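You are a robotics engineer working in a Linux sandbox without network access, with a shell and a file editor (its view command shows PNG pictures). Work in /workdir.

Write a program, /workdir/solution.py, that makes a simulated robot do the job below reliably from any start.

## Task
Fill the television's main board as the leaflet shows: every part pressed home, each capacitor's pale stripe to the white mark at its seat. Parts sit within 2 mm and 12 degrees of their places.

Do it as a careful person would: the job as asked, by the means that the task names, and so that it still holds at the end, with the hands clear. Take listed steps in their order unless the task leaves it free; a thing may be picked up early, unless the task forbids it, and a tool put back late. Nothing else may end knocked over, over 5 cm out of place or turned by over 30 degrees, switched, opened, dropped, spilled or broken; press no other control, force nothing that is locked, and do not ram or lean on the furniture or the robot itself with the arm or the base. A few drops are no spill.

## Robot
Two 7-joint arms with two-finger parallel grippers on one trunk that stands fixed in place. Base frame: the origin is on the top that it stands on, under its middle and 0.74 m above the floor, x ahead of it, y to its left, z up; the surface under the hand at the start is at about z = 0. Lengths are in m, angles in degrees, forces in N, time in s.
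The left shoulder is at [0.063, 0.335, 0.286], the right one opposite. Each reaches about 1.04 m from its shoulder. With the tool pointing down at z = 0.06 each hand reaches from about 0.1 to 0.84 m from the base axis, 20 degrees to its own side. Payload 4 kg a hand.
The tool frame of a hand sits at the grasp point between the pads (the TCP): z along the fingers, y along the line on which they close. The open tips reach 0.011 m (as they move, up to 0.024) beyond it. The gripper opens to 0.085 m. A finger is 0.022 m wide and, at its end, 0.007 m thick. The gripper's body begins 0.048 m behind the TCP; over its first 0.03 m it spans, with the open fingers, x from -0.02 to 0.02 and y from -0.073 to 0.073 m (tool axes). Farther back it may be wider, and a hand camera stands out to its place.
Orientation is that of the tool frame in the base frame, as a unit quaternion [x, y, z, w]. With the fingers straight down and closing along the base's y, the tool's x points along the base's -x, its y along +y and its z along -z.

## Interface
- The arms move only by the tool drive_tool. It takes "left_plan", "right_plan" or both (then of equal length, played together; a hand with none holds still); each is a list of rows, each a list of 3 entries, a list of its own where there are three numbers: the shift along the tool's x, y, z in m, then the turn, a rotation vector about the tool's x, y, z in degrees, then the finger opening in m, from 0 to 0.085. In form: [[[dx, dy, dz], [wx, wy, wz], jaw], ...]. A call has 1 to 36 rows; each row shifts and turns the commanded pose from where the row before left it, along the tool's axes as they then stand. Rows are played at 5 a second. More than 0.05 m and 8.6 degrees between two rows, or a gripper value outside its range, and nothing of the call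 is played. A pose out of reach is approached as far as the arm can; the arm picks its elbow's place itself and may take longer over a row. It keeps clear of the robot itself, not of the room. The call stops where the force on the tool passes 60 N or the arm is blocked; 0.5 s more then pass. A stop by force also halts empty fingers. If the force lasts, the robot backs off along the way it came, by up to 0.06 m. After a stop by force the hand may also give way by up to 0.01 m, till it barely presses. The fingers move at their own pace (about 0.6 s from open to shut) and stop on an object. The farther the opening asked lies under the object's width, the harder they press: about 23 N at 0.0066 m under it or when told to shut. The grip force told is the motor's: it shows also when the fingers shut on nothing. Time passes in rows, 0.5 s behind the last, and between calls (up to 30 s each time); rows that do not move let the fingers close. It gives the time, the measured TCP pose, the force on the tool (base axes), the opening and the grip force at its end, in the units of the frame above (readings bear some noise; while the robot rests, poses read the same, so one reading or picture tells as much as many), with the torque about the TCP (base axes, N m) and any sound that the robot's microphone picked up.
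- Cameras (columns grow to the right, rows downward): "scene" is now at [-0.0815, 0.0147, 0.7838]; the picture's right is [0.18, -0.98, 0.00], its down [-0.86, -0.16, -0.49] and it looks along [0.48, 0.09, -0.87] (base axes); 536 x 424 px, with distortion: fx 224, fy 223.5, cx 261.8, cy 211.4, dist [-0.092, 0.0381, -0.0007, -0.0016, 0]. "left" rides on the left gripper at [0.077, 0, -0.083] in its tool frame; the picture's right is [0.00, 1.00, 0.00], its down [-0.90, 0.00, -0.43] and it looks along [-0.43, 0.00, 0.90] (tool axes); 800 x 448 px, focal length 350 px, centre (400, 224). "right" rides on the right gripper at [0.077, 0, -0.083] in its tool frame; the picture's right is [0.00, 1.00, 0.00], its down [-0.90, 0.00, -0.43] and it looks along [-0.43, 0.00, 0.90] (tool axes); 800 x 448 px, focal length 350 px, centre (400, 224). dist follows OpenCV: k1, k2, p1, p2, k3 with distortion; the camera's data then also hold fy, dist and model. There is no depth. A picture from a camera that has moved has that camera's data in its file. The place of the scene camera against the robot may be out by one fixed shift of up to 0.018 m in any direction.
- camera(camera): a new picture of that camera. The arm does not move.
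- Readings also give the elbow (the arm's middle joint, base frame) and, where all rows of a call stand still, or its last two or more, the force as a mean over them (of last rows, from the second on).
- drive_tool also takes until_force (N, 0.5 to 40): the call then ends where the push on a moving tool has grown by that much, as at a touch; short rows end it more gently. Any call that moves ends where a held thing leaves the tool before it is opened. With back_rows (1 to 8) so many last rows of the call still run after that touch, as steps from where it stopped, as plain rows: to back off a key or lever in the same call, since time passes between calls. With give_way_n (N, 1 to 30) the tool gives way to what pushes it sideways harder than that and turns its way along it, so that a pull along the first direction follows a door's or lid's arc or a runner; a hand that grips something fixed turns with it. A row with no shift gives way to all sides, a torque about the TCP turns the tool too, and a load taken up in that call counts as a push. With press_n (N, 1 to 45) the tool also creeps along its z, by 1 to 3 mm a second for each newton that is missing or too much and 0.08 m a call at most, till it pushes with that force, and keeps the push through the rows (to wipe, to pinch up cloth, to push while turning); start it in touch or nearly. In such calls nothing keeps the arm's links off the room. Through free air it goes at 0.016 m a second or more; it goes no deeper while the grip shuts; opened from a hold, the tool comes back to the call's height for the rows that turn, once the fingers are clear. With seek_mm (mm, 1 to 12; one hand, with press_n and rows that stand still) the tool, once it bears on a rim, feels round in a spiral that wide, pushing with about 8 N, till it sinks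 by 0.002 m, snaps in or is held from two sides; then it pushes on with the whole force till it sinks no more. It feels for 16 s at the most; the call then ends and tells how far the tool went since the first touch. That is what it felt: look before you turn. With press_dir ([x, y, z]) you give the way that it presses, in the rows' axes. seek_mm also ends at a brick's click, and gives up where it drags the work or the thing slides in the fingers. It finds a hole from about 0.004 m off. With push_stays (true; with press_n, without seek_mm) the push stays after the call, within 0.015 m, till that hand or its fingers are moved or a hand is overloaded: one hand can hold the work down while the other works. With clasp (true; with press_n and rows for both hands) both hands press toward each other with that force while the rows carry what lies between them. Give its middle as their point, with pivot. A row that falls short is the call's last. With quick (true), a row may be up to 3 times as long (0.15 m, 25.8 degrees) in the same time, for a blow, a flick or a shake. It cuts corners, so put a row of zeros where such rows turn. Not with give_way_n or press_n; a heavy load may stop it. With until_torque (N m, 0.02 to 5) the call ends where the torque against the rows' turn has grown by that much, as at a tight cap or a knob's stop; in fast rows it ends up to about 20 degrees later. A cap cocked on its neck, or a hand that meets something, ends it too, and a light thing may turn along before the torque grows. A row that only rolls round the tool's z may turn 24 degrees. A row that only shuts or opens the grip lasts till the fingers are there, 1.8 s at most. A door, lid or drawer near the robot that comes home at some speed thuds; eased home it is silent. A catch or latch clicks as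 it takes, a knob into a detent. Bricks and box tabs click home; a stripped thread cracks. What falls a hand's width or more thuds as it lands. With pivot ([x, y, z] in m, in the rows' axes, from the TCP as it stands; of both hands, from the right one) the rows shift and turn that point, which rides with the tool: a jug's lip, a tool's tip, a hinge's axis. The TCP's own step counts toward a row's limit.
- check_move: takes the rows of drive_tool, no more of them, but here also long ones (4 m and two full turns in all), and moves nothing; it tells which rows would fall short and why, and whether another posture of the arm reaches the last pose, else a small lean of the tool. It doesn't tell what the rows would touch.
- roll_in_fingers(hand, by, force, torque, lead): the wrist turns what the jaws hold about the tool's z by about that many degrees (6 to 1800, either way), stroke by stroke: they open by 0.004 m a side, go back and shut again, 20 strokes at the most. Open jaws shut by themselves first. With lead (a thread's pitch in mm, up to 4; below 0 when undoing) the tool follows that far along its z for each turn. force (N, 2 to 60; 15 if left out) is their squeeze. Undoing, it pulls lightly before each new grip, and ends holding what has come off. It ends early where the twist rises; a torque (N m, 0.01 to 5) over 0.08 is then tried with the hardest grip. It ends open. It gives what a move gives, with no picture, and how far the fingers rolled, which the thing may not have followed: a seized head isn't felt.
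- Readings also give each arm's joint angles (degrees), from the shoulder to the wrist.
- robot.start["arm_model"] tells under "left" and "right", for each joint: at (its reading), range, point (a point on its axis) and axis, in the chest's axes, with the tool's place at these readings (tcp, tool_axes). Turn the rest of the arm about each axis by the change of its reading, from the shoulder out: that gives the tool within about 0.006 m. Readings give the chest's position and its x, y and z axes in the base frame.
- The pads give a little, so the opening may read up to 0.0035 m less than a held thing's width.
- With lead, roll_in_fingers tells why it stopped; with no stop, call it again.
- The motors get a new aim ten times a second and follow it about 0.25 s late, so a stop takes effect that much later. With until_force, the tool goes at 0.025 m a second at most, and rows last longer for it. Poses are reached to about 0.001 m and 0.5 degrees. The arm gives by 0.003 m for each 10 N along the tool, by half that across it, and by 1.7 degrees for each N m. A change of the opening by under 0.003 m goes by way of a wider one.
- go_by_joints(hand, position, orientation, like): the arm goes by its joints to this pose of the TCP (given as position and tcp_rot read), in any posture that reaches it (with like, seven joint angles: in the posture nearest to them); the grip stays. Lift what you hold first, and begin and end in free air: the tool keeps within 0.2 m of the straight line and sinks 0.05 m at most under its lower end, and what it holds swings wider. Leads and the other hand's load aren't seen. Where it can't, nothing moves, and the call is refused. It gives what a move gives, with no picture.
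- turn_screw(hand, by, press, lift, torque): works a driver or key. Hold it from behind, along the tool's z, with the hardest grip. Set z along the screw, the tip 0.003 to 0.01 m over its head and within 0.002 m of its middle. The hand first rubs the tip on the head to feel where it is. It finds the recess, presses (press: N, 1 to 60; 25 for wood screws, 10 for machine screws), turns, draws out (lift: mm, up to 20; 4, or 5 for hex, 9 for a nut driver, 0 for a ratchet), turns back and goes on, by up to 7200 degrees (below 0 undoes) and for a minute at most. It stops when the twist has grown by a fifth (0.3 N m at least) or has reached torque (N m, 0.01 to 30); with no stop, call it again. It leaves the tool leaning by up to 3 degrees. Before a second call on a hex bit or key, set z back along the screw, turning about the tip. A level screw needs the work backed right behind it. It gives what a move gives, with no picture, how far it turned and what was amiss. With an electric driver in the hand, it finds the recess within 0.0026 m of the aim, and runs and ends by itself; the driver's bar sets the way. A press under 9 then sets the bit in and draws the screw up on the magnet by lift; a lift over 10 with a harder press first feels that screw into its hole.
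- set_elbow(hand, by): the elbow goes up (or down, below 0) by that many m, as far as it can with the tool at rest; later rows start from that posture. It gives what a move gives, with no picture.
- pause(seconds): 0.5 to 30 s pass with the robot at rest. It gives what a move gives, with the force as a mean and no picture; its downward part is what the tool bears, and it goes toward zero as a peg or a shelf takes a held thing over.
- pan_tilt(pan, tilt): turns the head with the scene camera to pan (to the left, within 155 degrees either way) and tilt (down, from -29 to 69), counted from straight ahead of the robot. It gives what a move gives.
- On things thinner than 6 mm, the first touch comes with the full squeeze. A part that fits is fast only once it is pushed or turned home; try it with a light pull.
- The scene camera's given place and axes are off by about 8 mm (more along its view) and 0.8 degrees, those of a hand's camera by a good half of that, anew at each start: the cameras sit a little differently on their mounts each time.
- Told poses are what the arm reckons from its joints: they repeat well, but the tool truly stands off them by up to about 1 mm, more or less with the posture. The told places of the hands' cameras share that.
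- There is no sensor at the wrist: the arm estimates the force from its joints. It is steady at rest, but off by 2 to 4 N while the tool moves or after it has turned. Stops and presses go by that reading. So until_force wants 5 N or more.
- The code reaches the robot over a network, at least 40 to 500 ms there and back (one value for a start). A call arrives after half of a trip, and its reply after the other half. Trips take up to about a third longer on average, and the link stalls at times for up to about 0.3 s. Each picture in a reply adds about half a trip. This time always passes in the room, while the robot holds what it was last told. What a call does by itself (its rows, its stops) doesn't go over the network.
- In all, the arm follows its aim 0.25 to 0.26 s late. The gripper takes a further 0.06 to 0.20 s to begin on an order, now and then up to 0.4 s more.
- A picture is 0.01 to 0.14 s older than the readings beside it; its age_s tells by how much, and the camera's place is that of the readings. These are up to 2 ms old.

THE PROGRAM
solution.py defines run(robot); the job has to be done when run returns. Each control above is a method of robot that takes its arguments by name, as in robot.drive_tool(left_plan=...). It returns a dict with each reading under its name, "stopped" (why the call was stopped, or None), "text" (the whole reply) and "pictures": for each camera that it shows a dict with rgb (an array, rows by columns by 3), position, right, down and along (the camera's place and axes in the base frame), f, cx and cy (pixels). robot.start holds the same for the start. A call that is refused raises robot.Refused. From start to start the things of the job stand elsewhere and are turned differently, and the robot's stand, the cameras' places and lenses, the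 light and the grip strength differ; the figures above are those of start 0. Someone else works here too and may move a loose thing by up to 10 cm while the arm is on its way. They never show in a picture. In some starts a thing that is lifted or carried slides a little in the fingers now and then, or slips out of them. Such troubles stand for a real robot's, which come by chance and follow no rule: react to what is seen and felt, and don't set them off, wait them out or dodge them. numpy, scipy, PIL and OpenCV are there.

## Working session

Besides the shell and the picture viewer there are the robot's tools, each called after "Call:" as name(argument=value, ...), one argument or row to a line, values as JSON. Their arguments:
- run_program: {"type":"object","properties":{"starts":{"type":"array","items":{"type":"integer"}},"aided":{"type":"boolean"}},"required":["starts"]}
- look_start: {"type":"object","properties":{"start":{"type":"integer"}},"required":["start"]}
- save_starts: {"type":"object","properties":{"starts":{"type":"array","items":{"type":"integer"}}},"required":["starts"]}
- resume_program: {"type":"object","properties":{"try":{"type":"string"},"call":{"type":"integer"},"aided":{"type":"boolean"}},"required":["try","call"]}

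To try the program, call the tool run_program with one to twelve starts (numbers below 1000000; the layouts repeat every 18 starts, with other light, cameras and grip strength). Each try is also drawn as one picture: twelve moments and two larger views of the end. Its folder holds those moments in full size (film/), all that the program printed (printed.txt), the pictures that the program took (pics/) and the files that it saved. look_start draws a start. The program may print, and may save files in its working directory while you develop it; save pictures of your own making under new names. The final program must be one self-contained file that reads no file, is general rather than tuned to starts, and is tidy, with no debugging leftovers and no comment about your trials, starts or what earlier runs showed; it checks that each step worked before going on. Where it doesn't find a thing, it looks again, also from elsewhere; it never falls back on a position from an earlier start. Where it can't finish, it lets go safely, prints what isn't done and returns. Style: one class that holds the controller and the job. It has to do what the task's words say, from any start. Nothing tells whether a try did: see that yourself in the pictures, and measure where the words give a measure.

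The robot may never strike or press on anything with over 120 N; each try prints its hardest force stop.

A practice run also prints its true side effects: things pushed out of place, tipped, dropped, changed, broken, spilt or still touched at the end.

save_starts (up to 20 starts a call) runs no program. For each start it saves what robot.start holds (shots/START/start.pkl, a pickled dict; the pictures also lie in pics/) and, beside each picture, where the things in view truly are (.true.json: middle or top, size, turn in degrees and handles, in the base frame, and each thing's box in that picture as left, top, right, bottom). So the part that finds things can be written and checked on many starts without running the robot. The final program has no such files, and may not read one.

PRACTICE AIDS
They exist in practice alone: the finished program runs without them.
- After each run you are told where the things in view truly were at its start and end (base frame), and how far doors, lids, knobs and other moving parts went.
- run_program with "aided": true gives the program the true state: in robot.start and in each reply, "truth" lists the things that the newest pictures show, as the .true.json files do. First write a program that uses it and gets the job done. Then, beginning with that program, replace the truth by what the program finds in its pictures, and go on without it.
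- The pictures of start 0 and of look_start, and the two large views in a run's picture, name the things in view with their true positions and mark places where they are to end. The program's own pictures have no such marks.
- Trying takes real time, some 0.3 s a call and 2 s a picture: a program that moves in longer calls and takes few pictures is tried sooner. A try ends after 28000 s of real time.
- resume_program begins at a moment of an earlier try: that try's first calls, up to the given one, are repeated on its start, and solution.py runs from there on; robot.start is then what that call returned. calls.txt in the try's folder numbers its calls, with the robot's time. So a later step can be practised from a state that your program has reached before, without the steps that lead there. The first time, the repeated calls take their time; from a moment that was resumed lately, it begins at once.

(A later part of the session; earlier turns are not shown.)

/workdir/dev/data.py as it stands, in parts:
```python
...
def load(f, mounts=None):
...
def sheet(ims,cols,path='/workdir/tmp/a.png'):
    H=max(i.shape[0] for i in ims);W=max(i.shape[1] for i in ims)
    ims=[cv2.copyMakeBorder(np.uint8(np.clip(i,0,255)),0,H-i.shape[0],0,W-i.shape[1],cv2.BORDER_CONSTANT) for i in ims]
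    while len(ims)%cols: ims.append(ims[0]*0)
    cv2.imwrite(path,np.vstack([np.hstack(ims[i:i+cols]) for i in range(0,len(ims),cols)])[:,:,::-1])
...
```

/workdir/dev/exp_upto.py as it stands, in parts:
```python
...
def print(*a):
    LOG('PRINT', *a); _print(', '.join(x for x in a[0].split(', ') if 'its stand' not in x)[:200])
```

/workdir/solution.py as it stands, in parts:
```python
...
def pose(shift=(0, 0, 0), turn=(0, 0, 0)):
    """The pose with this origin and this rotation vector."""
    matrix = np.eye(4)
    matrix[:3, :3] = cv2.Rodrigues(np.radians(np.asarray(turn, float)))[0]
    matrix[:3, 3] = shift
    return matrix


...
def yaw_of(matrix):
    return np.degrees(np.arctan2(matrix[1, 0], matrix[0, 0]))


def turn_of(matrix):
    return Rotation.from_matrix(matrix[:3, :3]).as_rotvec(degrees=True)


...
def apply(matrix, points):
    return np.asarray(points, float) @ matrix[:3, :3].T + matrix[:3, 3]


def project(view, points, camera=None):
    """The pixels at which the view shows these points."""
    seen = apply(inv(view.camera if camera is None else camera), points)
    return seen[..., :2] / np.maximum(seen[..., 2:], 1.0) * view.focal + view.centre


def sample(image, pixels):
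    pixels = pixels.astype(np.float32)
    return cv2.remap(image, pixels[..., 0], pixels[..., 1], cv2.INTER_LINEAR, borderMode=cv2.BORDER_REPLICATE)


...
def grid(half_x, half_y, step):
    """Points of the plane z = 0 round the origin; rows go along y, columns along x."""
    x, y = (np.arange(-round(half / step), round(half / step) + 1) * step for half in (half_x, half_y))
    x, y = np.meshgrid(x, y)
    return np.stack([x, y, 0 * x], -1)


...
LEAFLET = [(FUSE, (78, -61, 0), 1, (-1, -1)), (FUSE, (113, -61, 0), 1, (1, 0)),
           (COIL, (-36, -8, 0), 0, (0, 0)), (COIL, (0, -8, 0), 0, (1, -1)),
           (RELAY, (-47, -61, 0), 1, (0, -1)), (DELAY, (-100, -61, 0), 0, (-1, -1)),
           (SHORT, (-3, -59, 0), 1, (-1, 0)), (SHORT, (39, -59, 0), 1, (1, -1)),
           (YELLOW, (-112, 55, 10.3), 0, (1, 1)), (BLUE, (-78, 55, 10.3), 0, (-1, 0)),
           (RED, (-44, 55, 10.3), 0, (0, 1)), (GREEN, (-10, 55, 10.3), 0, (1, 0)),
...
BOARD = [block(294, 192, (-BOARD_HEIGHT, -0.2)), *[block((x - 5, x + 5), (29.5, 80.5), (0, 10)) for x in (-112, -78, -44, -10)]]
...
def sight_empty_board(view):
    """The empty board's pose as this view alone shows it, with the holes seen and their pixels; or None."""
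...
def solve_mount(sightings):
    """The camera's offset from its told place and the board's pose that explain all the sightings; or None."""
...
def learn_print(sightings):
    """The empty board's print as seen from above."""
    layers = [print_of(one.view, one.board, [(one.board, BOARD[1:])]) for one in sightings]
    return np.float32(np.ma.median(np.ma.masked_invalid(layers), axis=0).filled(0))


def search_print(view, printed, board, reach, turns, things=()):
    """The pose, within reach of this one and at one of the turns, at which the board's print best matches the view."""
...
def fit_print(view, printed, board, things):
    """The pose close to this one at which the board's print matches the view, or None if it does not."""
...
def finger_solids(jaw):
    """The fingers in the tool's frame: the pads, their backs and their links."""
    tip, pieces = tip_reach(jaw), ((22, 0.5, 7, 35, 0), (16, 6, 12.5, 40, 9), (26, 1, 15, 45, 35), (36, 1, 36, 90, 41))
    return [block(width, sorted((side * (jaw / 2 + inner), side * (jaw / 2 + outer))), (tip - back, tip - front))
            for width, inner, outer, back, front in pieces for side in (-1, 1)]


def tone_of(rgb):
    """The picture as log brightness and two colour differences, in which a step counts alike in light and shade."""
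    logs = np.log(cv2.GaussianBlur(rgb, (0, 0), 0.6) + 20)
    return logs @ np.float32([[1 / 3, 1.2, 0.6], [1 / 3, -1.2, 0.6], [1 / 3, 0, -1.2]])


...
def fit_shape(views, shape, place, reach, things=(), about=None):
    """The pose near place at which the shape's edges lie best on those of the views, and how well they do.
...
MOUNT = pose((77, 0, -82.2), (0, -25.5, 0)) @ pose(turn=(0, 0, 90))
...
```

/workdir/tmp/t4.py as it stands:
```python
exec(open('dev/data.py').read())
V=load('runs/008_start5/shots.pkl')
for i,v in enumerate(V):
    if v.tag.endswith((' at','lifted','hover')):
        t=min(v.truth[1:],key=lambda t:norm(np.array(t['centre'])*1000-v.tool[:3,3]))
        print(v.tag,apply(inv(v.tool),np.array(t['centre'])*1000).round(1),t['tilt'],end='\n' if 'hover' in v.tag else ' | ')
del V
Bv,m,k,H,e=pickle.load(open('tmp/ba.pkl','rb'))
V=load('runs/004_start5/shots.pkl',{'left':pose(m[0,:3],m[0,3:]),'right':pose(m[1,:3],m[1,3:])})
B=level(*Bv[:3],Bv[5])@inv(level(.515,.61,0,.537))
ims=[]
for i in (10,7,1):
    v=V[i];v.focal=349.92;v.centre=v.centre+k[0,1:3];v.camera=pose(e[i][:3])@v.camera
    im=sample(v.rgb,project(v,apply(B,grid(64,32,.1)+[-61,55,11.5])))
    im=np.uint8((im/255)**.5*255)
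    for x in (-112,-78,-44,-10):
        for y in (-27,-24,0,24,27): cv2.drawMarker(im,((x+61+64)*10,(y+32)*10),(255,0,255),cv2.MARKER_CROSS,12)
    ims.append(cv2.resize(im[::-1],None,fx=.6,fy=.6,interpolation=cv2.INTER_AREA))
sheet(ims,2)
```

Call:
run_program(
  starts=[9000,9002,9003,9012,9013,9017,18010,27001,36005,45007,54014,63009],
)

```text
start 9000: the program ran to its end; ended at 493 s after 298 calls; force stops 0; side effects: none; picture: runs/028_start9000/film.png
truly, at the start (base frame, m): main board middle [0.344, 0.172, 0.015], turned -140.0 degrees; fuse carrier middle [0.175, 0.012, 0.018], turned -130.0 degrees; fuse carrier middle [0.142, -0.133, 0.018], turned -130.0 degrees; coil can middle [0.484, 0.328, 0.021], turned -133.0 degrees; coil can middle [0.578, 0.33, 0.021], turned -133.0 degrees; relay middle [0.133, -0.038, 0.021], turned -130.0 degrees; delay line middle [0.574, 0.424, 0.024], turned -133.0 degrees; short capacitor middle [0.227, -0.032, 0.025], turned -130.0 degrees; short capacitor middle [0.09, -0.089, 0.025], turned -130.0 degrees; yellow signal card middle [0.582, 0.235, 0.031], turned -133.0 degrees; blue signal card middle [0.624, 0.378, 0.031], turned -133.0 degrees; red signal card middle [0.628, 0.283, 0.031], turned -133.0 degrees; green signal card middle [0.533, 0.282, 0.031], turned -133.0 degrees; tall capacitor middle [0.185, -0.082, 0.03], turned -130.0 degrees; tall capacitor middle [0.279, -0.076, 0.03], turned -130.0 degrees; tuner can middle [0.529, 0.376, 0.035], turned -133.0 degrees
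truly, at the end (base frame, m): main board middle [0.344, 0.172, 0.015], turned -140.0 degrees; fuse carrier middle [0.245, 0.168, 0.025], turned -140.0 degrees; fuse carrier middle [0.218, 0.145, 0.025], turned -140.0 degrees; coil can middle [0.339, 0.179, 0.028], turned -140.0 degrees; coil can middle [0.366, 0.202, 0.028], turned -140.0 degrees; relay middle [0.34, 0.249, 0.028], turned -140.0 degrees; delay line middle [0.38, 0.284, 0.031], turned -140.0 degrees; short capacitor middle [0.308, 0.219, 0.032], turned -140.0 degrees; short capacitor middle [0.276, 0.192, 0.032], turned -140.0 degrees; yellow signal card middle [0.465, 0.203, 0.048], turned -140.0 degrees; blue signal card middle [0.439, 0.181, 0.048], turned -140.0 degrees; red signal card middle [0.413, 0.159, 0.048], turned -140.0 degrees; green signal card middle [0.387, 0.137, 0.048], turned -140.0 degrees; tall capacitor middle [0.299, 0.144, 0.037], turned -140.0 degrees; tall capacitor middle [0.263, 0.113, 0.037], turned -140.0 degrees; tuner can middle [0.411, 0.241, 0.042], turned -140.0 degrees
All parts are pressed home.

start 9002: the program ran to its end; ended at 538 s after 300 calls; force stops 0; side effects: none; picture: runs/028_start9002/film.png
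truly, at the start (base frame, m): main board middle [0.292, 0.087, 0.015], turned -137.0 degrees; fuse carrier middle [0.112, -0.037, 0.018], turned -137.0 degrees; fuse carrier middle [0.063, -0.177, 0.018], turned -137.0 degrees; coil can middle [0.404, 0.267, 0.021], turned -135.0 degrees; coil can middle [0.499, 0.265, 0.021], turned -135.0 degrees; relay middle [0.064, -0.083, 0.021], turned -137.0 degrees; delay line middle [0.497, 0.36, 0.024], turned -135.0 degrees; short capacitor middle [0.159, -0.087, 0.025], turned -137.0 degrees; short capacitor middle [0.016, -0.128, 0.025], turned -137.0 degrees; yellow signal card middle [0.5, 0.17, 0.031], turned -135.0 degrees; blue signal card middle [0.545, 0.312, 0.031], turned -135.0 degrees; red signal card middle [0.547, 0.217, 0.031], turned -135.0 degrees; green signal card middle [0.452, 0.218, 0.031], turned -135.0 degrees; tall capacitor middle [0.111, -0.132, 0.03], turned -137.0 degrees; tall capacitor middle [0.205, -0.136, 0.03], turned -137.0 degrees; tuner can middle [0.45, 0.313, 0.035], turned -135.0 degrees
truly, at the end (base frame, m): main board middle [0.293, 0.087, 0.015], turned -137.0 degrees; fuse carrier middle [0.193, 0.079, 0.025], turned -137.0 degrees; fuse carrier middle [0.168, 0.056, 0.025], turned -137.0 degrees; coil can middle [0.287, 0.094, 0.028], turned -137.0 degrees; coil can middle [0.313, 0.118, 0.028], turned -137.0 degrees; relay middle [0.285, 0.164, 0.028], turned -137.0 degrees; delay line middle [0.324, 0.201, 0.031], turned -137.0 degrees; short capacitor middle [0.254, 0.133, 0.032], turned -137.0 degrees; short capacitor middle [0.223, 0.104, 0.032], turned -137.0 degrees; yellow signal card middle [0.411, 0.124, 0.048], turned -137.0 degrees; blue signal card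 middle [0.387, 0.1, 0.048], turned -137.0 degrees; red signal card middle [0.362, 0.077, 0.048], turned -137.0 degrees; green signal card middle [0.337, 0.054, 0.048], turned -137.0 degrees; tall capacitor middle [0.249, 0.057, 0.037], turned -137.0 degrees; tall capacitor middle [0.214, 0.025, 0.037], turned -137.0 degrees; tuner can middle [0.357, 0.159, 0.042], turned -137.0 degrees
All parts are pressed home.

start 9003: the program ran to its end; ended at 520 s after 296 calls; force stops 0; side effects: none; picture: runs/028_start9003/film.png
truly, at the start (base frame, m): main board middle [0.309, 0.122, 0.015], turned -143.0 degrees; fuse carrier middle [0.129, -0.008, 0.018], turned -135.0 degrees; fuse carrier middle [0.084, -0.149, 0.018], turned -135.0 degrees; coil can middle [0.451, 0.286, 0.021], turned -135.0 degrees; coil can middle [0.546, 0.285, 0.021], turned -135.0 degrees; relay middle [0.083, -0.054, 0.021], turned -135.0 degrees; delay line middle [0.544, 0.38, 0.024], turned -135.0 degrees; short capacitor middle [0.177, -0.056, 0.025], turned -135.0 degrees; short capacitor middle [0.036, -0.101, 0.025], turned -135.0 degrees; yellow signal card middle [0.548, 0.19, 0.031], turned -135.0 degrees; blue signal card middle [0.592, 0.332, 0.031], turned -135.0 degrees; red signal card middle [0.594, 0.237, 0.031], turned -135.0 degrees; green signal card middle [0.5, 0.238, 0.031], turned -135.0 degrees; tall capacitor middle [0.131, -0.103, 0.03], turned -135.0 degrees; tall capacitor middle [0.226, -0.104, 0.03], turned -135.0 degrees; tuner can middle [0.498, 0.333, 0.035], turned -135.0 degrees
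truly, at the end (base frame, m): main board middle [0.309, 0.122, 0.015], turned -143.0 degrees; fuse carrier middle [0.21, 0.125, 0.025], turned -143.0 degrees; fuse carrier middle [0.181, 0.105, 0.025], turned -143.0 degrees; coil can middle [0.304, 0.13, 0.028], turned -143.0 degrees; coil can middle [0.333, 0.151, 0.028], turned -143.0 degrees; relay middle [0.31, 0.2, 0.028], turned -143.0 degrees; delay line middle [0.353, 0.232, 0.031], turned -143.0 degrees; short capacitor middle [0.276, 0.172, 0.032], turned -143.0 degrees; short capacitor middle [0.242, 0.147, 0.032], turned -143.0 degrees; yellow signal card middle [0.431, 0.145, 0.048], turned -143.0 degrees; blue signal card middle [0.404, 0.125, 0.048], turned -143.0 degrees; red signal card middle [0.377, 0.105, 0.048], turned -143.0 degrees; green signal card middle [0.349, 0.085, 0.048], turned -143.0 degrees; tall capacitor middle [0.262, 0.097, 0.037], turned -143.0 degrees; tall capacitor middle [0.224, 0.069, 0.037], turned -143.0 degrees; tuner can middle [0.381, 0.187, 0.042], turned -143.0 degrees
All parts are pressed home.

start 9012: the program ran to its end; ended at 526 s after 295 calls; force stops 0; side effects: none; picture: runs/028_start9012/film.png
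truly, at the start (base frame, m): main board middle [0.392, 0.098, 0.015], turned -133.0 degrees; fuse carrier middle [0.17, 0.022, 0.018], turned -135.0 degrees; fuse carrier middle [0.123, -0.119, 0.018], turned -135.0 degrees; coil can middle [0.486, 0.323, 0.021], turned -138.0 degrees; coil can middle [0.58, 0.317, 0.021], turned -138.0 degrees; relay middle [0.123, -0.024, 0.021], turned -135.0 degrees; delay line middle [0.584, 0.411, 0.024], turned -138.0 degrees; short capacitor middle [0.217, -0.026, 0.025], turned -135.0 degrees; short capacitor middle [0.076, -0.071, 0.025], turned -135.0 degrees; yellow signal card middle [0.577, 0.222, 0.031], turned -138.0 degrees; blue signal card middle [0.63, 0.361, 0.031], turned -138.0 degrees; red signal card middle [0.626, 0.266, 0.031], turned -138.0 degrees; green signal card middle [0.531, 0.273, 0.031], turned -138.0 degrees; tall capacitor middle [0.17, -0.073, 0.03], turned -135.0 degrees; tall capacitor middle [0.265, -0.075, 0.03], turned -135.0 degrees; tuner can middle [0.535, 0.367, 0.035], turned -138.0 degrees
truly, at the end (base frame, m): main board middle [0.392, 0.097, 0.015], turned -133.0 degrees; fuse carrier middle [0.294, 0.082, 0.025], turned -133.0 degrees; fuse carrier middle [0.271, 0.056, 0.025], turned -133.0 degrees; coil can middle [0.386, 0.104, 0.028], turned -133.0 degrees; coil can middle [0.41, 0.13, 0.028], turned -133.0 degrees; relay middle [0.378, 0.174, 0.028], turned -133.0 degrees; delay line middle [0.414, 0.213, 0.031], turned -133.0 degrees; short capacitor middle [0.35, 0.14, 0.032], turned -133.0 degrees; short capacitor middle [0.322, 0.109, 0.032], turned -133.0 degrees; yellow signal card middle [0.508, 0.143, 0.048], turned -133.0 degrees; blue signal card middle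 [0.485, 0.118, 0.048], turned -133.0 degrees; red signal card middle [0.462, 0.093, 0.048], turned -133.0 degrees; green signal card middle [0.439, 0.068, 0.048], turned -133.0 degrees; tall capacitor middle [0.351, 0.064, 0.037], turned -133.0 degrees; tall capacitor middle [0.319, 0.029, 0.037], turned -133.0 degrees; tuner can middle [0.451, 0.174, 0.042], turned -133.0 degrees
All parts are pressed home.

start 9013: the program ran to its end; ended at 518 s after 298 calls; force stops 0; side effects: none; picture: runs/028_start9013/film.png
truly, at the start (base frame, m): main board middle [0.316, 0.021, 0.015], turned -134.0 degrees; fuse carrier middle [0.094, -0.043, 0.018], turned -135.0 degrees; fuse carrier middle [0.049, -0.185, 0.018], turned -135.0 degrees; coil can middle [0.421, 0.248, 0.021], turned -137.0 degrees; coil can middle [0.515, 0.243, 0.021], turned -137.0 degrees; relay middle [0.047, -0.09, 0.021], turned -135.0 degrees; delay line middle [0.517, 0.338, 0.024], turned -137.0 degrees; short capacitor middle [0.142, -0.091, 0.025], turned -135.0 degrees; short capacitor middle [0.001, -0.136, 0.025], turned -135.0 degrees; yellow signal card middle [0.514, 0.149, 0.031], turned -137.0 degrees; blue signal card middle [0.564, 0.288, 0.031], turned -137.0 degrees; red signal card middle [0.562, 0.194, 0.031], turned -137.0 degrees; green signal card middle [0.467, 0.198, 0.031], turned -137.0 degrees; tall capacitor middle [0.095, -0.138, 0.03], turned -135.0 degrees; tall capacitor middle [0.19, -0.139, 0.03], turned -135.0 degrees; tuner can middle [0.469, 0.293, 0.035], turned -137.0 degrees
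truly, at the end (base frame, m): main board middle [0.316, 0.021, 0.015], turned -134.0 degrees; fuse carrier middle [0.218, 0.008, 0.025], turned -134.0 degrees; fuse carrier middle [0.193, -0.017, 0.025], turned -134.0 degrees; coil can middle [0.31, 0.027, 0.028], turned -134.0 degrees; coil can middle [0.335, 0.053, 0.028], turned -134.0 degrees; relay middle [0.305, 0.098, 0.028], turned -134.0 degrees; delay line middle [0.342, 0.135, 0.031], turned -134.0 degrees; short capacitor middle [0.275, 0.065, 0.032], turned -134.0 degrees; short capacitor middle [0.246, 0.035, 0.032], turned -134.0 degrees; yellow signal card middle [0.433, 0.063, 0.048], turned -134.0 degrees; blue signal card middle [0.41, 0.038, 0.048], turned -134.0 degrees; red signal card middle [0.386, 0.014, 0.048], turned -134.0 degrees; green signal card middle [0.362, -0.01, 0.048], turned -134.0 degrees; tall capacitor middle [0.274, -0.011, 0.037], turned -134.0 degrees; tall capacitor middle [0.24, -0.045, 0.037], turned -134.0 degrees; tuner can middle [0.377, 0.096, 0.042], turned -134.0 degrees
All parts are pressed home.

start 9017: the program ran to its end; ended at 512 s after 303 calls; force stops 0; side effects: none; picture: runs/028_start9017/film.png
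truly, at the start (base frame, m): main board middle [0.394, 0.092, 0.015], turned -136.0 degrees; fuse carrier middle [0.157, 0.018, 0.018], turned -131.0 degrees; fuse carrier middle [0.121, -0.126, 0.018], turned -131.0 degrees; coil can middle [0.469, 0.301, 0.021], turned -134.0 degrees; coil can middle [0.564, 0.302, 0.021], turned -134.0 degrees; relay middle [0.113, -0.031, 0.021], turned -131.0 degrees; delay line middle [0.561, 0.396, 0.024], turned -134.0 degrees; short capacitor middle [0.208, -0.027, 0.025], turned -131.0 degrees; short capacitor middle [0.07, -0.081, 0.025], turned -131.0 degrees; yellow signal card middle [0.567, 0.207, 0.031], turned -134.0 degrees; blue signal card middle [0.61, 0.349, 0.031], turned -134.0 degrees; red signal card middle [0.613, 0.254, 0.031], turned -134.0 degrees; green signal card middle [0.518, 0.254, 0.031], turned -134.0 degrees; tall capacitor middle [0.165, -0.076, 0.03], turned -131.0 degrees; tall capacitor middle [0.259, -0.072, 0.03], turned -131.0 degrees; tuner can middle [0.515, 0.349, 0.035], turned -134.0 degrees
truly, at the end (base frame, m): main board middle [0.395, 0.092, 0.015], turned -136.0 degrees; fuse carrier middle [0.296, 0.082, 0.025], turned -136.0 degrees; fuse carrier middle [0.271, 0.057, 0.025], turned -136.0 degrees; coil can middle [0.388, 0.098, 0.028], turned -136.0 degrees; coil can middle [0.414, 0.123, 0.028], turned -136.0 degrees; relay middle [0.385, 0.169, 0.028], turned -136.0 degrees; delay line middle [0.423, 0.206, 0.031], turned -136.0 degrees; short capacitor middle [0.355, 0.137, 0.032], turned -136.0 degrees; short capacitor middle [0.325, 0.107, 0.032], turned -136.0 degrees; yellow signal card middle [0.513, 0.131, 0.048], turned -136.0 degrees; blue signal card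 middle [0.488, 0.107, 0.048], turned -136.0 degrees; red signal card middle [0.464, 0.083, 0.048], turned -136.0 degrees; green signal card middle [0.44, 0.06, 0.048], turned -136.0 degrees; tall capacitor middle [0.352, 0.061, 0.037], turned -136.0 degrees; tall capacitor middle [0.317, 0.027, 0.037], turned -136.0 degrees; tuner can middle [0.457, 0.165, 0.042], turned -136.0 degrees
All parts are pressed home.

start 18010: the program ran to its end; ended at 496 s after 298 calls; force stops 0; side effects: none; picture: runs/028_start18010/film.png
truly, at the start (base frame, m): main board middle [0.303, 0.057, 0.015], turned -139.0 degrees; fuse carrier middle [0.094, -0.043, 0.018], turned -135.0 degrees; fuse carrier middle [0.049, -0.185, 0.018], turned -135.0 degrees; coil can middle [0.411, 0.26, 0.021], turned -139.0 degrees; coil can middle [0.505, 0.252, 0.021], turned -139.0 degrees; relay middle [0.047, -0.09, 0.021], turned -135.0 degrees; delay line middle [0.511, 0.346, 0.024], turned -139.0 degrees; short capacitor middle [0.142, -0.091, 0.025], turned -135.0 degrees; short capacitor middle [0.001, -0.136, 0.025], turned -135.0 degrees; yellow signal card middle [0.5, 0.157, 0.031], turned -139.0 degrees; blue signal card middle [0.555, 0.295, 0.031], turned -139.0 degrees; red signal card middle [0.55, 0.2, 0.031], turned -139.0 degrees; green signal card middle [0.455, 0.209, 0.031], turned -139.0 degrees; tall capacitor middle [0.095, -0.138, 0.03], turned -135.0 degrees; tall capacitor middle [0.19, -0.139, 0.03], turned -135.0 degrees; tuner can middle [0.461, 0.303, 0.035], turned -139.0 degrees
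truly, at the end (base frame, m): main board middle [0.303, 0.056, 0.015], turned -139.0 degrees; fuse carrier middle [0.203, 0.051, 0.025], turned -139.0 degrees; fuse carrier middle [0.177, 0.028, 0.025], turned -139.0 degrees; coil can middle [0.297, 0.063, 0.028], turned -139.0 degrees; coil can middle [0.324, 0.087, 0.028], turned -139.0 degrees; relay middle [0.297, 0.134, 0.028], turned -139.0 degrees; delay line middle [0.337, 0.169, 0.031], turned -139.0 degrees; short capacitor middle [0.265, 0.103, 0.032], turned -139.0 degrees; short capacitor middle [0.234, 0.076, 0.032], turned -139.0 degrees; yellow signal card middle [0.423, 0.09, 0.048], turned -139.0 degrees; blue signal card middle [0.397, 0.067, 0.048], turned -139.0 degrees; red signal card middle [0.372, 0.045, 0.048], turned -139.0 degrees; green signal card middle [0.346, 0.022, 0.048], turned -139.0 degrees; tall capacitor middle [0.258, 0.028, 0.037], turned -139.0 degrees; tall capacitor middle [0.222, -0.004, 0.037], turned -139.0 degrees; tuner can middle [0.369, 0.126, 0.042], turned -139.0 degrees
All parts are pressed home.

start 27001: the program ran to its end; ended at 476 s after 300 calls; force stops 0; side effects: none; picture: runs/028_start27001/film.png
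truly, at the start (base frame, m): main board middle [0.34, 0.157, 0.015], turned -132.0 degrees; fuse carrier middle [0.181, 0.008, 0.018], turned -133.0 degrees; fuse carrier middle [0.142, -0.135, 0.018], turned -133.0 degrees; coil can middle [0.474, 0.337, 0.021], turned -135.0 degrees; coil can middle [0.569, 0.336, 0.021], turned -135.0 degrees; relay middle [0.137, -0.04, 0.021], turned -133.0 degrees; delay line middle [0.568, 0.431, 0.024], turned -135.0 degrees; short capacitor middle [0.231, -0.038, 0.025], turned -133.0 degrees; short capacitor middle [0.092, -0.089, 0.025], turned -133.0 degrees; yellow signal card middle [0.571, 0.241, 0.031], turned -135.0 degrees; blue signal card middle [0.616, 0.383, 0.031], turned -135.0 degrees; red signal card middle [0.617, 0.288, 0.031], turned -135.0 degrees; green signal card middle [0.523, 0.289, 0.031], turned -135.0 degrees; tall capacitor middle [0.187, -0.086, 0.03], turned -133.0 degrees; tall capacitor middle [0.281, -0.084, 0.03], turned -133.0 degrees; tuner can middle [0.521, 0.384, 0.035], turned -135.0 degrees
truly, at the end (base frame, m): main board middle [0.34, 0.157, 0.015], turned -132.0 degrees; fuse carrier middle [0.242, 0.141, 0.025], turned -132.0 degrees; fuse carrier middle [0.219, 0.115, 0.025], turned -132.0 degrees; coil can middle [0.334, 0.163, 0.028], turned -132.0 degrees; coil can middle [0.358, 0.19, 0.028], turned -132.0 degrees; relay middle [0.326, 0.234, 0.028], turned -132.0 degrees; delay line middle [0.362, 0.273, 0.031], turned -132.0 degrees; short capacitor middle [0.298, 0.199, 0.032], turned -132.0 degrees; short capacitor middle [0.27, 0.168, 0.032], turned -132.0 degrees; yellow signal card middle [0.456, 0.204, 0.048], turned -132.0 degrees; blue signal card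 middle [0.433, 0.179, 0.048], turned -132.0 degrees; red signal card middle [0.41, 0.153, 0.048], turned -132.0 degrees; green signal card middle [0.387, 0.128, 0.048], turned -132.0 degrees; tall capacitor middle [0.3, 0.124, 0.037], turned -132.0 degrees; tall capacitor middle [0.267, 0.088, 0.037], turned -132.0 degrees; tuner can middle [0.398, 0.235, 0.042], turned -132.0 degrees
All parts are pressed home.

start 36005: the program ran to its end; ended at 494 s after 296 calls; force stops 0; side effects: none; picture: runs/028_start36005/film.png
truly, at the start (base frame, m): main board middle [0.391, 0.116, 0.015], turned -133.0 degrees; fuse carrier middle [0.181, 0.025, 0.018], turned -135.0 degrees; fuse carrier middle [0.135, -0.116, 0.018], turned -135.0 degrees; coil can middle [0.474, 0.337, 0.021], turned -135.0 degrees; coil can middle [0.569, 0.336, 0.021], turned -135.0 degrees; relay middle [0.134, -0.021, 0.021], turned -135.0 degrees; delay line middle [0.568, 0.431, 0.024], turned -135.0 degrees; short capacitor middle [0.229, -0.023, 0.025], turned -135.0 degrees; short capacitor middle [0.087, -0.067, 0.025], turned -135.0 degrees; yellow signal card middle [0.571, 0.241, 0.031], turned -135.0 degrees; blue signal card middle [0.616, 0.383, 0.031], turned -135.0 degrees; red signal card middle [0.617, 0.288, 0.031], turned -135.0 degrees; green signal card middle [0.523, 0.289, 0.031], turned -135.0 degrees; tall capacitor middle [0.182, -0.069, 0.03], turned -135.0 degrees; tall capacitor middle [0.276, -0.072, 0.03], turned -135.0 degrees; tuner can middle [0.521, 0.384, 0.035], turned -135.0 degrees
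truly, at the end (base frame, m): main board middle [0.391, 0.116, 0.015], turned -133.0 degrees; fuse carrier middle [0.293, 0.102, 0.025], turned -133.0 degrees; fuse carrier middle [0.269, 0.076, 0.025], turned -133.0 degrees; coil can middle [0.385, 0.122, 0.028], turned -133.0 degrees; coil can middle [0.41, 0.148, 0.028], turned -133.0 degrees; relay middle [0.379, 0.193, 0.028], turned -133.0 degrees; delay line middle [0.415, 0.231, 0.031], turned -133.0 degrees; short capacitor middle [0.35, 0.159, 0.032], turned -133.0 degrees; short capacitor middle [0.321, 0.129, 0.032], turned -133.0 degrees; yellow signal card middle [0.508, 0.16, 0.048], turned -133.0 degrees; blue signal card middle [0.484, 0.135, 0.048], turned -133.0 degrees; red signal card middle [0.461, 0.11, 0.048], turned -133.0 degrees; green signal card middle [0.438, 0.086, 0.048], turned -133.0 degrees; tall capacitor middle [0.35, 0.083, 0.037], turned -133.0 degrees; tall capacitor middle [0.317, 0.049, 0.037], turned -133.0 degrees; tuner can middle [0.451, 0.192, 0.042], turned -133.0 degrees
All parts are pressed home.

start 45007: the program ran to its end; ended at 532 s after 299 calls; force stops 0; side effects: none; picture: runs/028_start45007/film.png
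truly, at the start (base frame, m): main board middle [0.364, 0.133, 0.015], turned -126.0 degrees; fuse carrier middle [0.165, 0.028, 0.018], turned -135.0 degrees; fuse carrier middle [0.12, -0.114, 0.018], turned -135.0 degrees; coil can middle [0.474, 0.337, 0.021], turned -135.0 degrees; coil can middle [0.569, 0.336, 0.021], turned -135.0 degrees; relay middle [0.118, -0.019, 0.021], turned -135.0 degrees; delay line middle [0.568, 0.431, 0.024], turned -135.0 degrees; short capacitor middle [0.213, -0.021, 0.025], turned -135.0 degrees; short capacitor middle [0.071, -0.066, 0.025], turned -135.0 degrees; yellow signal card middle [0.571, 0.241, 0.031], turned -135.0 degrees; blue signal card middle [0.616, 0.383, 0.031], turned -135.0 degrees; red signal card middle [0.617, 0.288, 0.031], turned -135.0 degrees; green signal card middle [0.523, 0.289, 0.031], turned -135.0 degrees; tall capacitor middle [0.166, -0.067, 0.03], turned -135.0 degrees; tall capacitor middle [0.261, -0.069, 0.03], turned -135.0 degrees; tuner can middle [0.521, 0.384, 0.035], turned -135.0 degrees
truly, at the end (base frame, m): main board middle [0.364, 0.133, 0.015], turned -126.0 degrees; fuse carrier middle [0.268, 0.107, 0.025], turned -126.0 degrees; fuse carrier middle [0.248, 0.078, 0.025], turned -126.0 degrees; coil can middle [0.357, 0.138, 0.028], turned -126.0 degrees; coil can middle [0.379, 0.167, 0.028], turned -126.0 degrees; relay middle [0.342, 0.207, 0.028], turned -126.0 degrees; delay line middle [0.374, 0.25, 0.031], turned -126.0 degrees; short capacitor middle [0.318, 0.171, 0.032], turned -126.0 degrees; short capacitor middle [0.293, 0.137, 0.032], turned -126.0 degrees; yellow signal card middle [0.474, 0.191, 0.048], turned -126.0 degrees; blue signal card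 middle [0.454, 0.164, 0.048], turned -126.0 degrees; red signal card middle [0.434, 0.136, 0.048], turned -126.0 degrees; green signal card middle [0.414, 0.109, 0.048], turned -126.0 degrees; tall capacitor middle [0.327, 0.096, 0.037], turned -126.0 degrees; tall capacitor middle [0.299, 0.057, 0.037], turned -126.0 degrees; tuner can middle [0.414, 0.216, 0.042], turned -126.0 degrees
All parts are pressed home.

start 54014: the program ran to its end; ended at 601 s after 300 calls; force stops 0; side effects: none; picture: runs/028_start54014/film.png
truly, at the start (base frame, m): main board middle [0.343, 0.168, 0.015], turned -139.0 degrees; fuse carrier middle [0.168, 0.021, 0.018], turned -134.0 degrees; fuse carrier middle [0.127, -0.121, 0.018], turned -134.0 degrees; coil can middle [0.483, 0.326, 0.021], turned -136.0 degrees; coil can middle [0.578, 0.323, 0.021], turned -136.0 degrees; relay middle [0.123, -0.027, 0.021], turned -134.0 degrees; delay line middle [0.579, 0.418, 0.024], turned -136.0 degrees; short capacitor middle [0.218, -0.026, 0.025], turned -134.0 degrees; short capacitor middle [0.077, -0.074, 0.025], turned -134.0 degrees; yellow signal card middle [0.578, 0.228, 0.031], turned -136.0 degrees; blue signal card middle [0.626, 0.369, 0.031], turned -136.0 degrees; red signal card middle [0.625, 0.274, 0.031], turned -136.0 degrees; green signal card middle [0.531, 0.277, 0.031], turned -136.0 degrees; tall capacitor middle [0.172, -0.074, 0.03], turned -134.0 degrees; tall capacitor middle [0.267, -0.073, 0.03], turned -134.0 degrees; tuner can middle [0.531, 0.372, 0.035], turned -136.0 degrees
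truly, at the end (base frame, m): main board middle [0.343, 0.167, 0.015], turned -139.0 degrees; fuse carrier middle [0.244, 0.162, 0.025], turned -139.0 degrees; fuse carrier middle [0.217, 0.139, 0.025], turned -139.0 degrees; coil can middle [0.337, 0.174, 0.028], turned -139.0 degrees; coil can middle [0.364, 0.198, 0.028], turned -139.0 degrees; relay middle [0.337, 0.245, 0.028], turned -139.0 degrees; delay line middle [0.377, 0.28, 0.031], turned -139.0 degrees; short capacitor middle [0.306, 0.215, 0.032], turned -139.0 degrees; short capacitor middle [0.274, 0.186, 0.032], turned -139.0 degrees; yellow signal card middle [0.463, 0.201, 0.048], turned -139.0 degrees; blue signal card middle [0.437, 0.178, 0.048], turned -139.0 degrees; red signal card middle [0.412, 0.156, 0.048], turned -139.0 degrees; green signal card middle [0.386, 0.133, 0.048], turned -139.0 degrees; tall capacitor middle [0.299, 0.139, 0.037], turned -139.0 degrees; tall capacitor middle [0.263, 0.107, 0.037], turned -139.0 degrees; tuner can middle [0.409, 0.238, 0.042], turned -139.0 degrees
All parts are pressed home.

start 63009: the program ran to its end; ended at 496 s after 312 calls; force stops 0; side effects: none; picture: runs/028_start63009/film.png
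truly, at the start (base frame, m): main board middle [0.325, 0.026, 0.015], turned -129.0 degrees; fuse carrier middle [0.094, -0.043, 0.018], turned -135.0 degrees; fuse carrier middle [0.049, -0.185, 0.018], turned -135.0 degrees; coil can middle [0.417, 0.261, 0.021], turned -142.0 degrees; coil can middle [0.511, 0.249, 0.021], turned -142.0 degrees; relay middle [0.047, -0.09, 0.021], turned -135.0 degrees; delay line middle [0.521, 0.343, 0.024], turned -142.0 degrees; short capacitor middle [0.142, -0.091, 0.025], turned -135.0 degrees; short capacitor middle [0.001, -0.136, 0.025], turned -135.0 degrees; yellow signal card middle [0.502, 0.155, 0.031], turned -142.0 degrees; blue signal card middle [0.563, 0.29, 0.031], turned -142.0 degrees; red signal card middle [0.553, 0.196, 0.031], turned -142.0 degrees; green signal card middle [0.459, 0.208, 0.031], turned -142.0 degrees; tall capacitor middle [0.095, -0.138, 0.03], turned -135.0 degrees; tall capacitor middle [0.19, -0.139, 0.03], turned -135.0 degrees; tuner can middle [0.469, 0.302, 0.035], turned -142.0 degrees
truly, at the end (base frame, m): main board middle [0.325, 0.026, 0.015], turned -129.0 degrees; fuse carrier middle [0.228, 0.004, 0.025], turned -129.0 degrees; fuse carrier middle [0.206, -0.023, 0.025], turned -129.0 degrees; coil can middle [0.318, 0.032, 0.028], turned -129.0 degrees; coil can middle [0.34, 0.06, 0.028], turned -129.0 degrees; relay middle [0.306, 0.102, 0.028], turned -129.0 degrees; delay line middle [0.34, 0.143, 0.031], turned -129.0 degrees; short capacitor middle [0.28, 0.066, 0.032], turned -129.0 degrees; short capacitor middle [0.254, 0.033, 0.032], turned -129.0 degrees; yellow signal card middle [0.438, 0.079, 0.048], turned -129.0 degrees; blue signal card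 middle [0.416, 0.053, 0.048], turned -129.0 degrees; red signal card middle [0.395, 0.026, 0.048], turned -129.0 degrees; green signal card middle [0.373, 0.0, 0.048], turned -129.0 degrees; tall capacitor middle [0.286, -0.01, 0.037], turned -129.0 degrees; tall capacitor middle [0.256, -0.047, 0.037], turned -129.0 degrees; tuner can middle [0.378, 0.106, 0.042], turned -129.0 degrees
All parts are pressed home.
```

```bash
cd /workdir && cat > tmp/t3.py <<'E'
exec(open('dev/data.py').read())
import json
B={9000:(344,172,-140),9002:(293,87,-137),9003:(309,122,-143),9012:(392,97,-133),9013:(316,21,-134),9017:(395,92,-136),18010:(303,56,-139),27001:(340,157,-132),36005:(391,116,-133),45007:(364,133,-126),54014:(343,167,-139),63009:(325,26,-129)}
def view(f,jaw,mount=np.eye(4)):
    d=json.load(open(f[:-3]+'json'))
    told=pose(np.multiply(d['position'],1000),turn_of(np.transpose([d[n] for n in ('right','down','along')])));tool=told@inv(MOUNT)
    rgb=cv2.imread(f)[...,::-1].copy()
    return Record(rgb8=rgb,rgb=np.float32(rgb),tone=tone_of(np.float32(rgb)),told=told,camera=told@mount,tool=tool,focal=d['f'],centre=np.array([d['cx'],d['cy']])-.5,fingers=[(tool,finger_solids(jaw))])
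ims=[]
for s,(x,y,a) in B.items():
    F=sorted(glob.glob(f'runs/028_start{s}/pics/*left.png'))
    S=[sight_empty_board(view(f,85)) for f in F[1:7]];S=[o for o in S if o and len(o.holes)>=12 and o.view.camera[2,3]<300][:4]
    mount,b=solve_mount(S);pr=learn_print(S);out=[]
    for k,i in ((14,-9),(16,-1)):
        K=LEAFLET[k][0];v=view(F[i],42,mount);T=[(b@pose(l[1]),l[0].body) for l in LEAFLET[:k+1]]
        bb=fit_print(v,pr,search_print(v,pr,b,6,(0,)),[(b,BOARD)]+T);seat=bb@pose(LEAFLET[k][1])
        P,q=fit_shape([v],K,seat,(3,3,8,0,0,6),T[:-1]);out+=[K.name[:4],(inv(seat)@P)[:3,3].round(1),round(yaw_of(inv(seat)@P),1)]
    print(s,len(F),*out)
    v=view(F[-4],0,mount);ims.append(sample(v.rgb,project(v,apply(b,grid(160,110,1)*[1,-1,1]+(0,0,25)))))
sheet(ims,4)
E
python3 tmp/t3.py; for s in 63009 9013; do awk '{printf "%s", ($4=="camera")?" ":(($4=="check_move")?"k":"d")}' runs/028_start$s/calls.txt; echo; done; cmp solution.py runs/028_start9000/solution.py && echo "solution is the tried one"; grep -nE "LOG|DEV|open\(|pickle|truth" solution.py
```

```text
9000 77 heat [-0.   0.1  0.5] -0.0 line [-0.4 -0.  -0.9] 0.2
9002 77 heat [-0.1  0.3  0.8] 0.0 line [-0.1  0.7 -0.8] 0.6
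9003 77 heat [-0.   0.2  0.3] -0.0 line [-0.2  0.1 -1.1] 0.2
9012 77 heat [0.3 0.4 0.4] 0.4 line [-0.2  0.1 -1. ] 0.2
9013 77 heat [-0.1 -0.1  0.3] 0.1 line [ 0.9  0.1 -0.7] 0.6
9017 78 heat [-1.4 -0.9 -0. ] 1.6 line [ 0.1  0.1 -1.5] 0.3
18010 77 heat [0.1 0.3 0.5] 0.1 line [-0.  -0.  -0.7] 0.3
27001 77 heat [-0.1  0.   0.6] 0.2 line [-0.1  0.1 -1.4] 0.3
36005 77 heat [-0.   0.   0.6] 0.6 line [-0.   0.2 -1.7] 0.5
45007 77 heat [-0.1  0.2  0.3] 0.1 line [ 0.2  0.1 -0.9] 0.3
54014 77 heat [0.1 0.2 0.6] 0.2 line [-0.3 -0.  -1.1] 0.3
63009 80 heat [-0.  0.  0.] 0.0 line [ 0.4  0.2 -1.2] 0.7
dddddd d d d d d d d d d kd ddd dddddd d kd ddd dddddd d kd ddd dddddd d kd ddd dddddd d kd ddd dddddd d kd ddd dddddd d kd ddd dddddd d kd ddd dddddd d kd ddd dddddd d kd ddd dddddd d kd ddd dddddd d kd ddd dddddd d kd ddd dddddd d kd ddd dddddd d kd ddd dddddd d kd ddd dddd ddddddd dddddd d kkkd ddd dddddd dd
dddddd d d d d d d d dd kd ddd dddddd d kd ddd dddddd d kd ddd dddddd d kd ddd dddddd d kd ddd dddddd d kd ddd dddddd d kd ddd dddddd d kd ddd dddddd d kd ddd dddddd d kd ddd dddddd d kd ddd dddddd d kd ddd dddddd d kd ddd dddddd d kd ddd dddddd d kd ddd dddddd d kd ddd dddddd d kkkd ddd dddddd dd
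solution is the tried one
```

View /workdir/tmp/a.png

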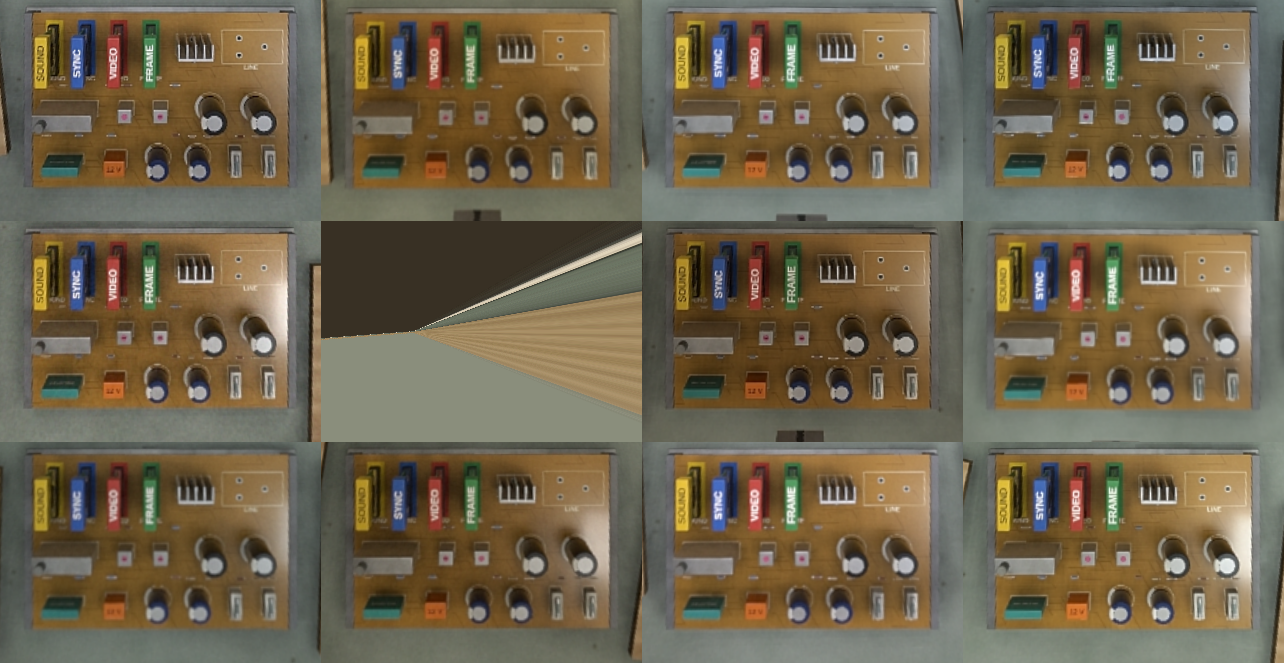

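```bash
cd /workdir && for d in runs/028_*; do echo -n "$d "; awk '{printf "%s", ($4=="camera")?" ":(($4=="check_move")?"k":"d")}' $d/calls.txt | python3 -c "
import sys,re
P=re.split(r'k+d ',sys.stdin.read())[1:];print(len(P),[(i,p) for i,p in enumerate(P) if not re.fullmatch(r'ddd d{5,8} d+ ?',p)])"; done; sed -e 's/for s,(x,y,a) in B.items():/for s,h in ((9017,-10),(63009,-11)):/; s/((14,-9),(16,-1))/((14,h),(16,-1))/; s/^    v=view(F\[-4\].*//; s/;out+=/;ims.append(overlay(v,K,P,220,T[:-1]));out+=/' tmp/t3.py > tmp/t4.py; cat >> tmp/t4.py <<'E'
for s,I in ((9017,(-3,-2)),(63009,(-8,-7,-6))):
    F=sorted(glob.glob(f'runs/028_start{s}/pics/*left.png'))
    ims+=[cv2.resize(cv2.imread(F[i])[148:,250:550,::-1],(220,220)) for i in I]
F=sorted(glob.glob(f'runs/028_start9017/pics/*left.png'));ims.append(cv2.resize(cv2.imread(F[-5])[110:390,260:540,::-1],(220,220)))
sheet(ims,5)
E
python3 tmp/t4.py
```

```text
runs/028_start18010 17 []
runs/028_start27001 17 []
runs/028_start36005 17 []
runs/028_start45007 17 []
runs/028_start54014 17 []
runs/028_start63009 17 [(15, 'ddd dddd ddddddd dddddd d ')]
runs/028_start9000 17 []
runs/028_start9002 17 []
runs/028_start9003 17 []
runs/028_start9012 17 []
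runs/028_start9013 17 []
runs/028_start9017 17 [(16, 'ddd dddd dddddd dd')]
9017 78 heat [-0.1  0.2  0.8] -0.2 line [ 0.1  0.1 -1.5] 0.3
63009 80 heat [-0.   0.3  0.6] 0.4 line [ 0.4  0.2 -1.2] 0.7
```

View /workdir/tmp/a.png

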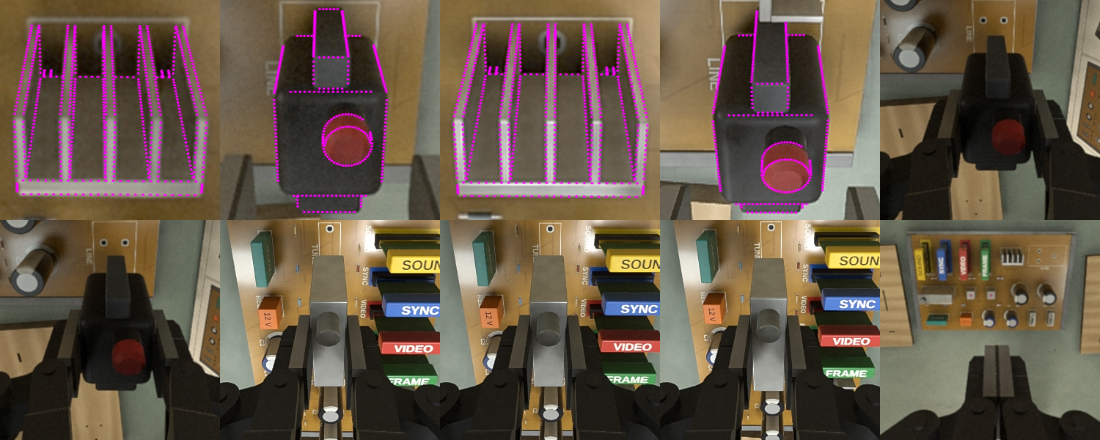

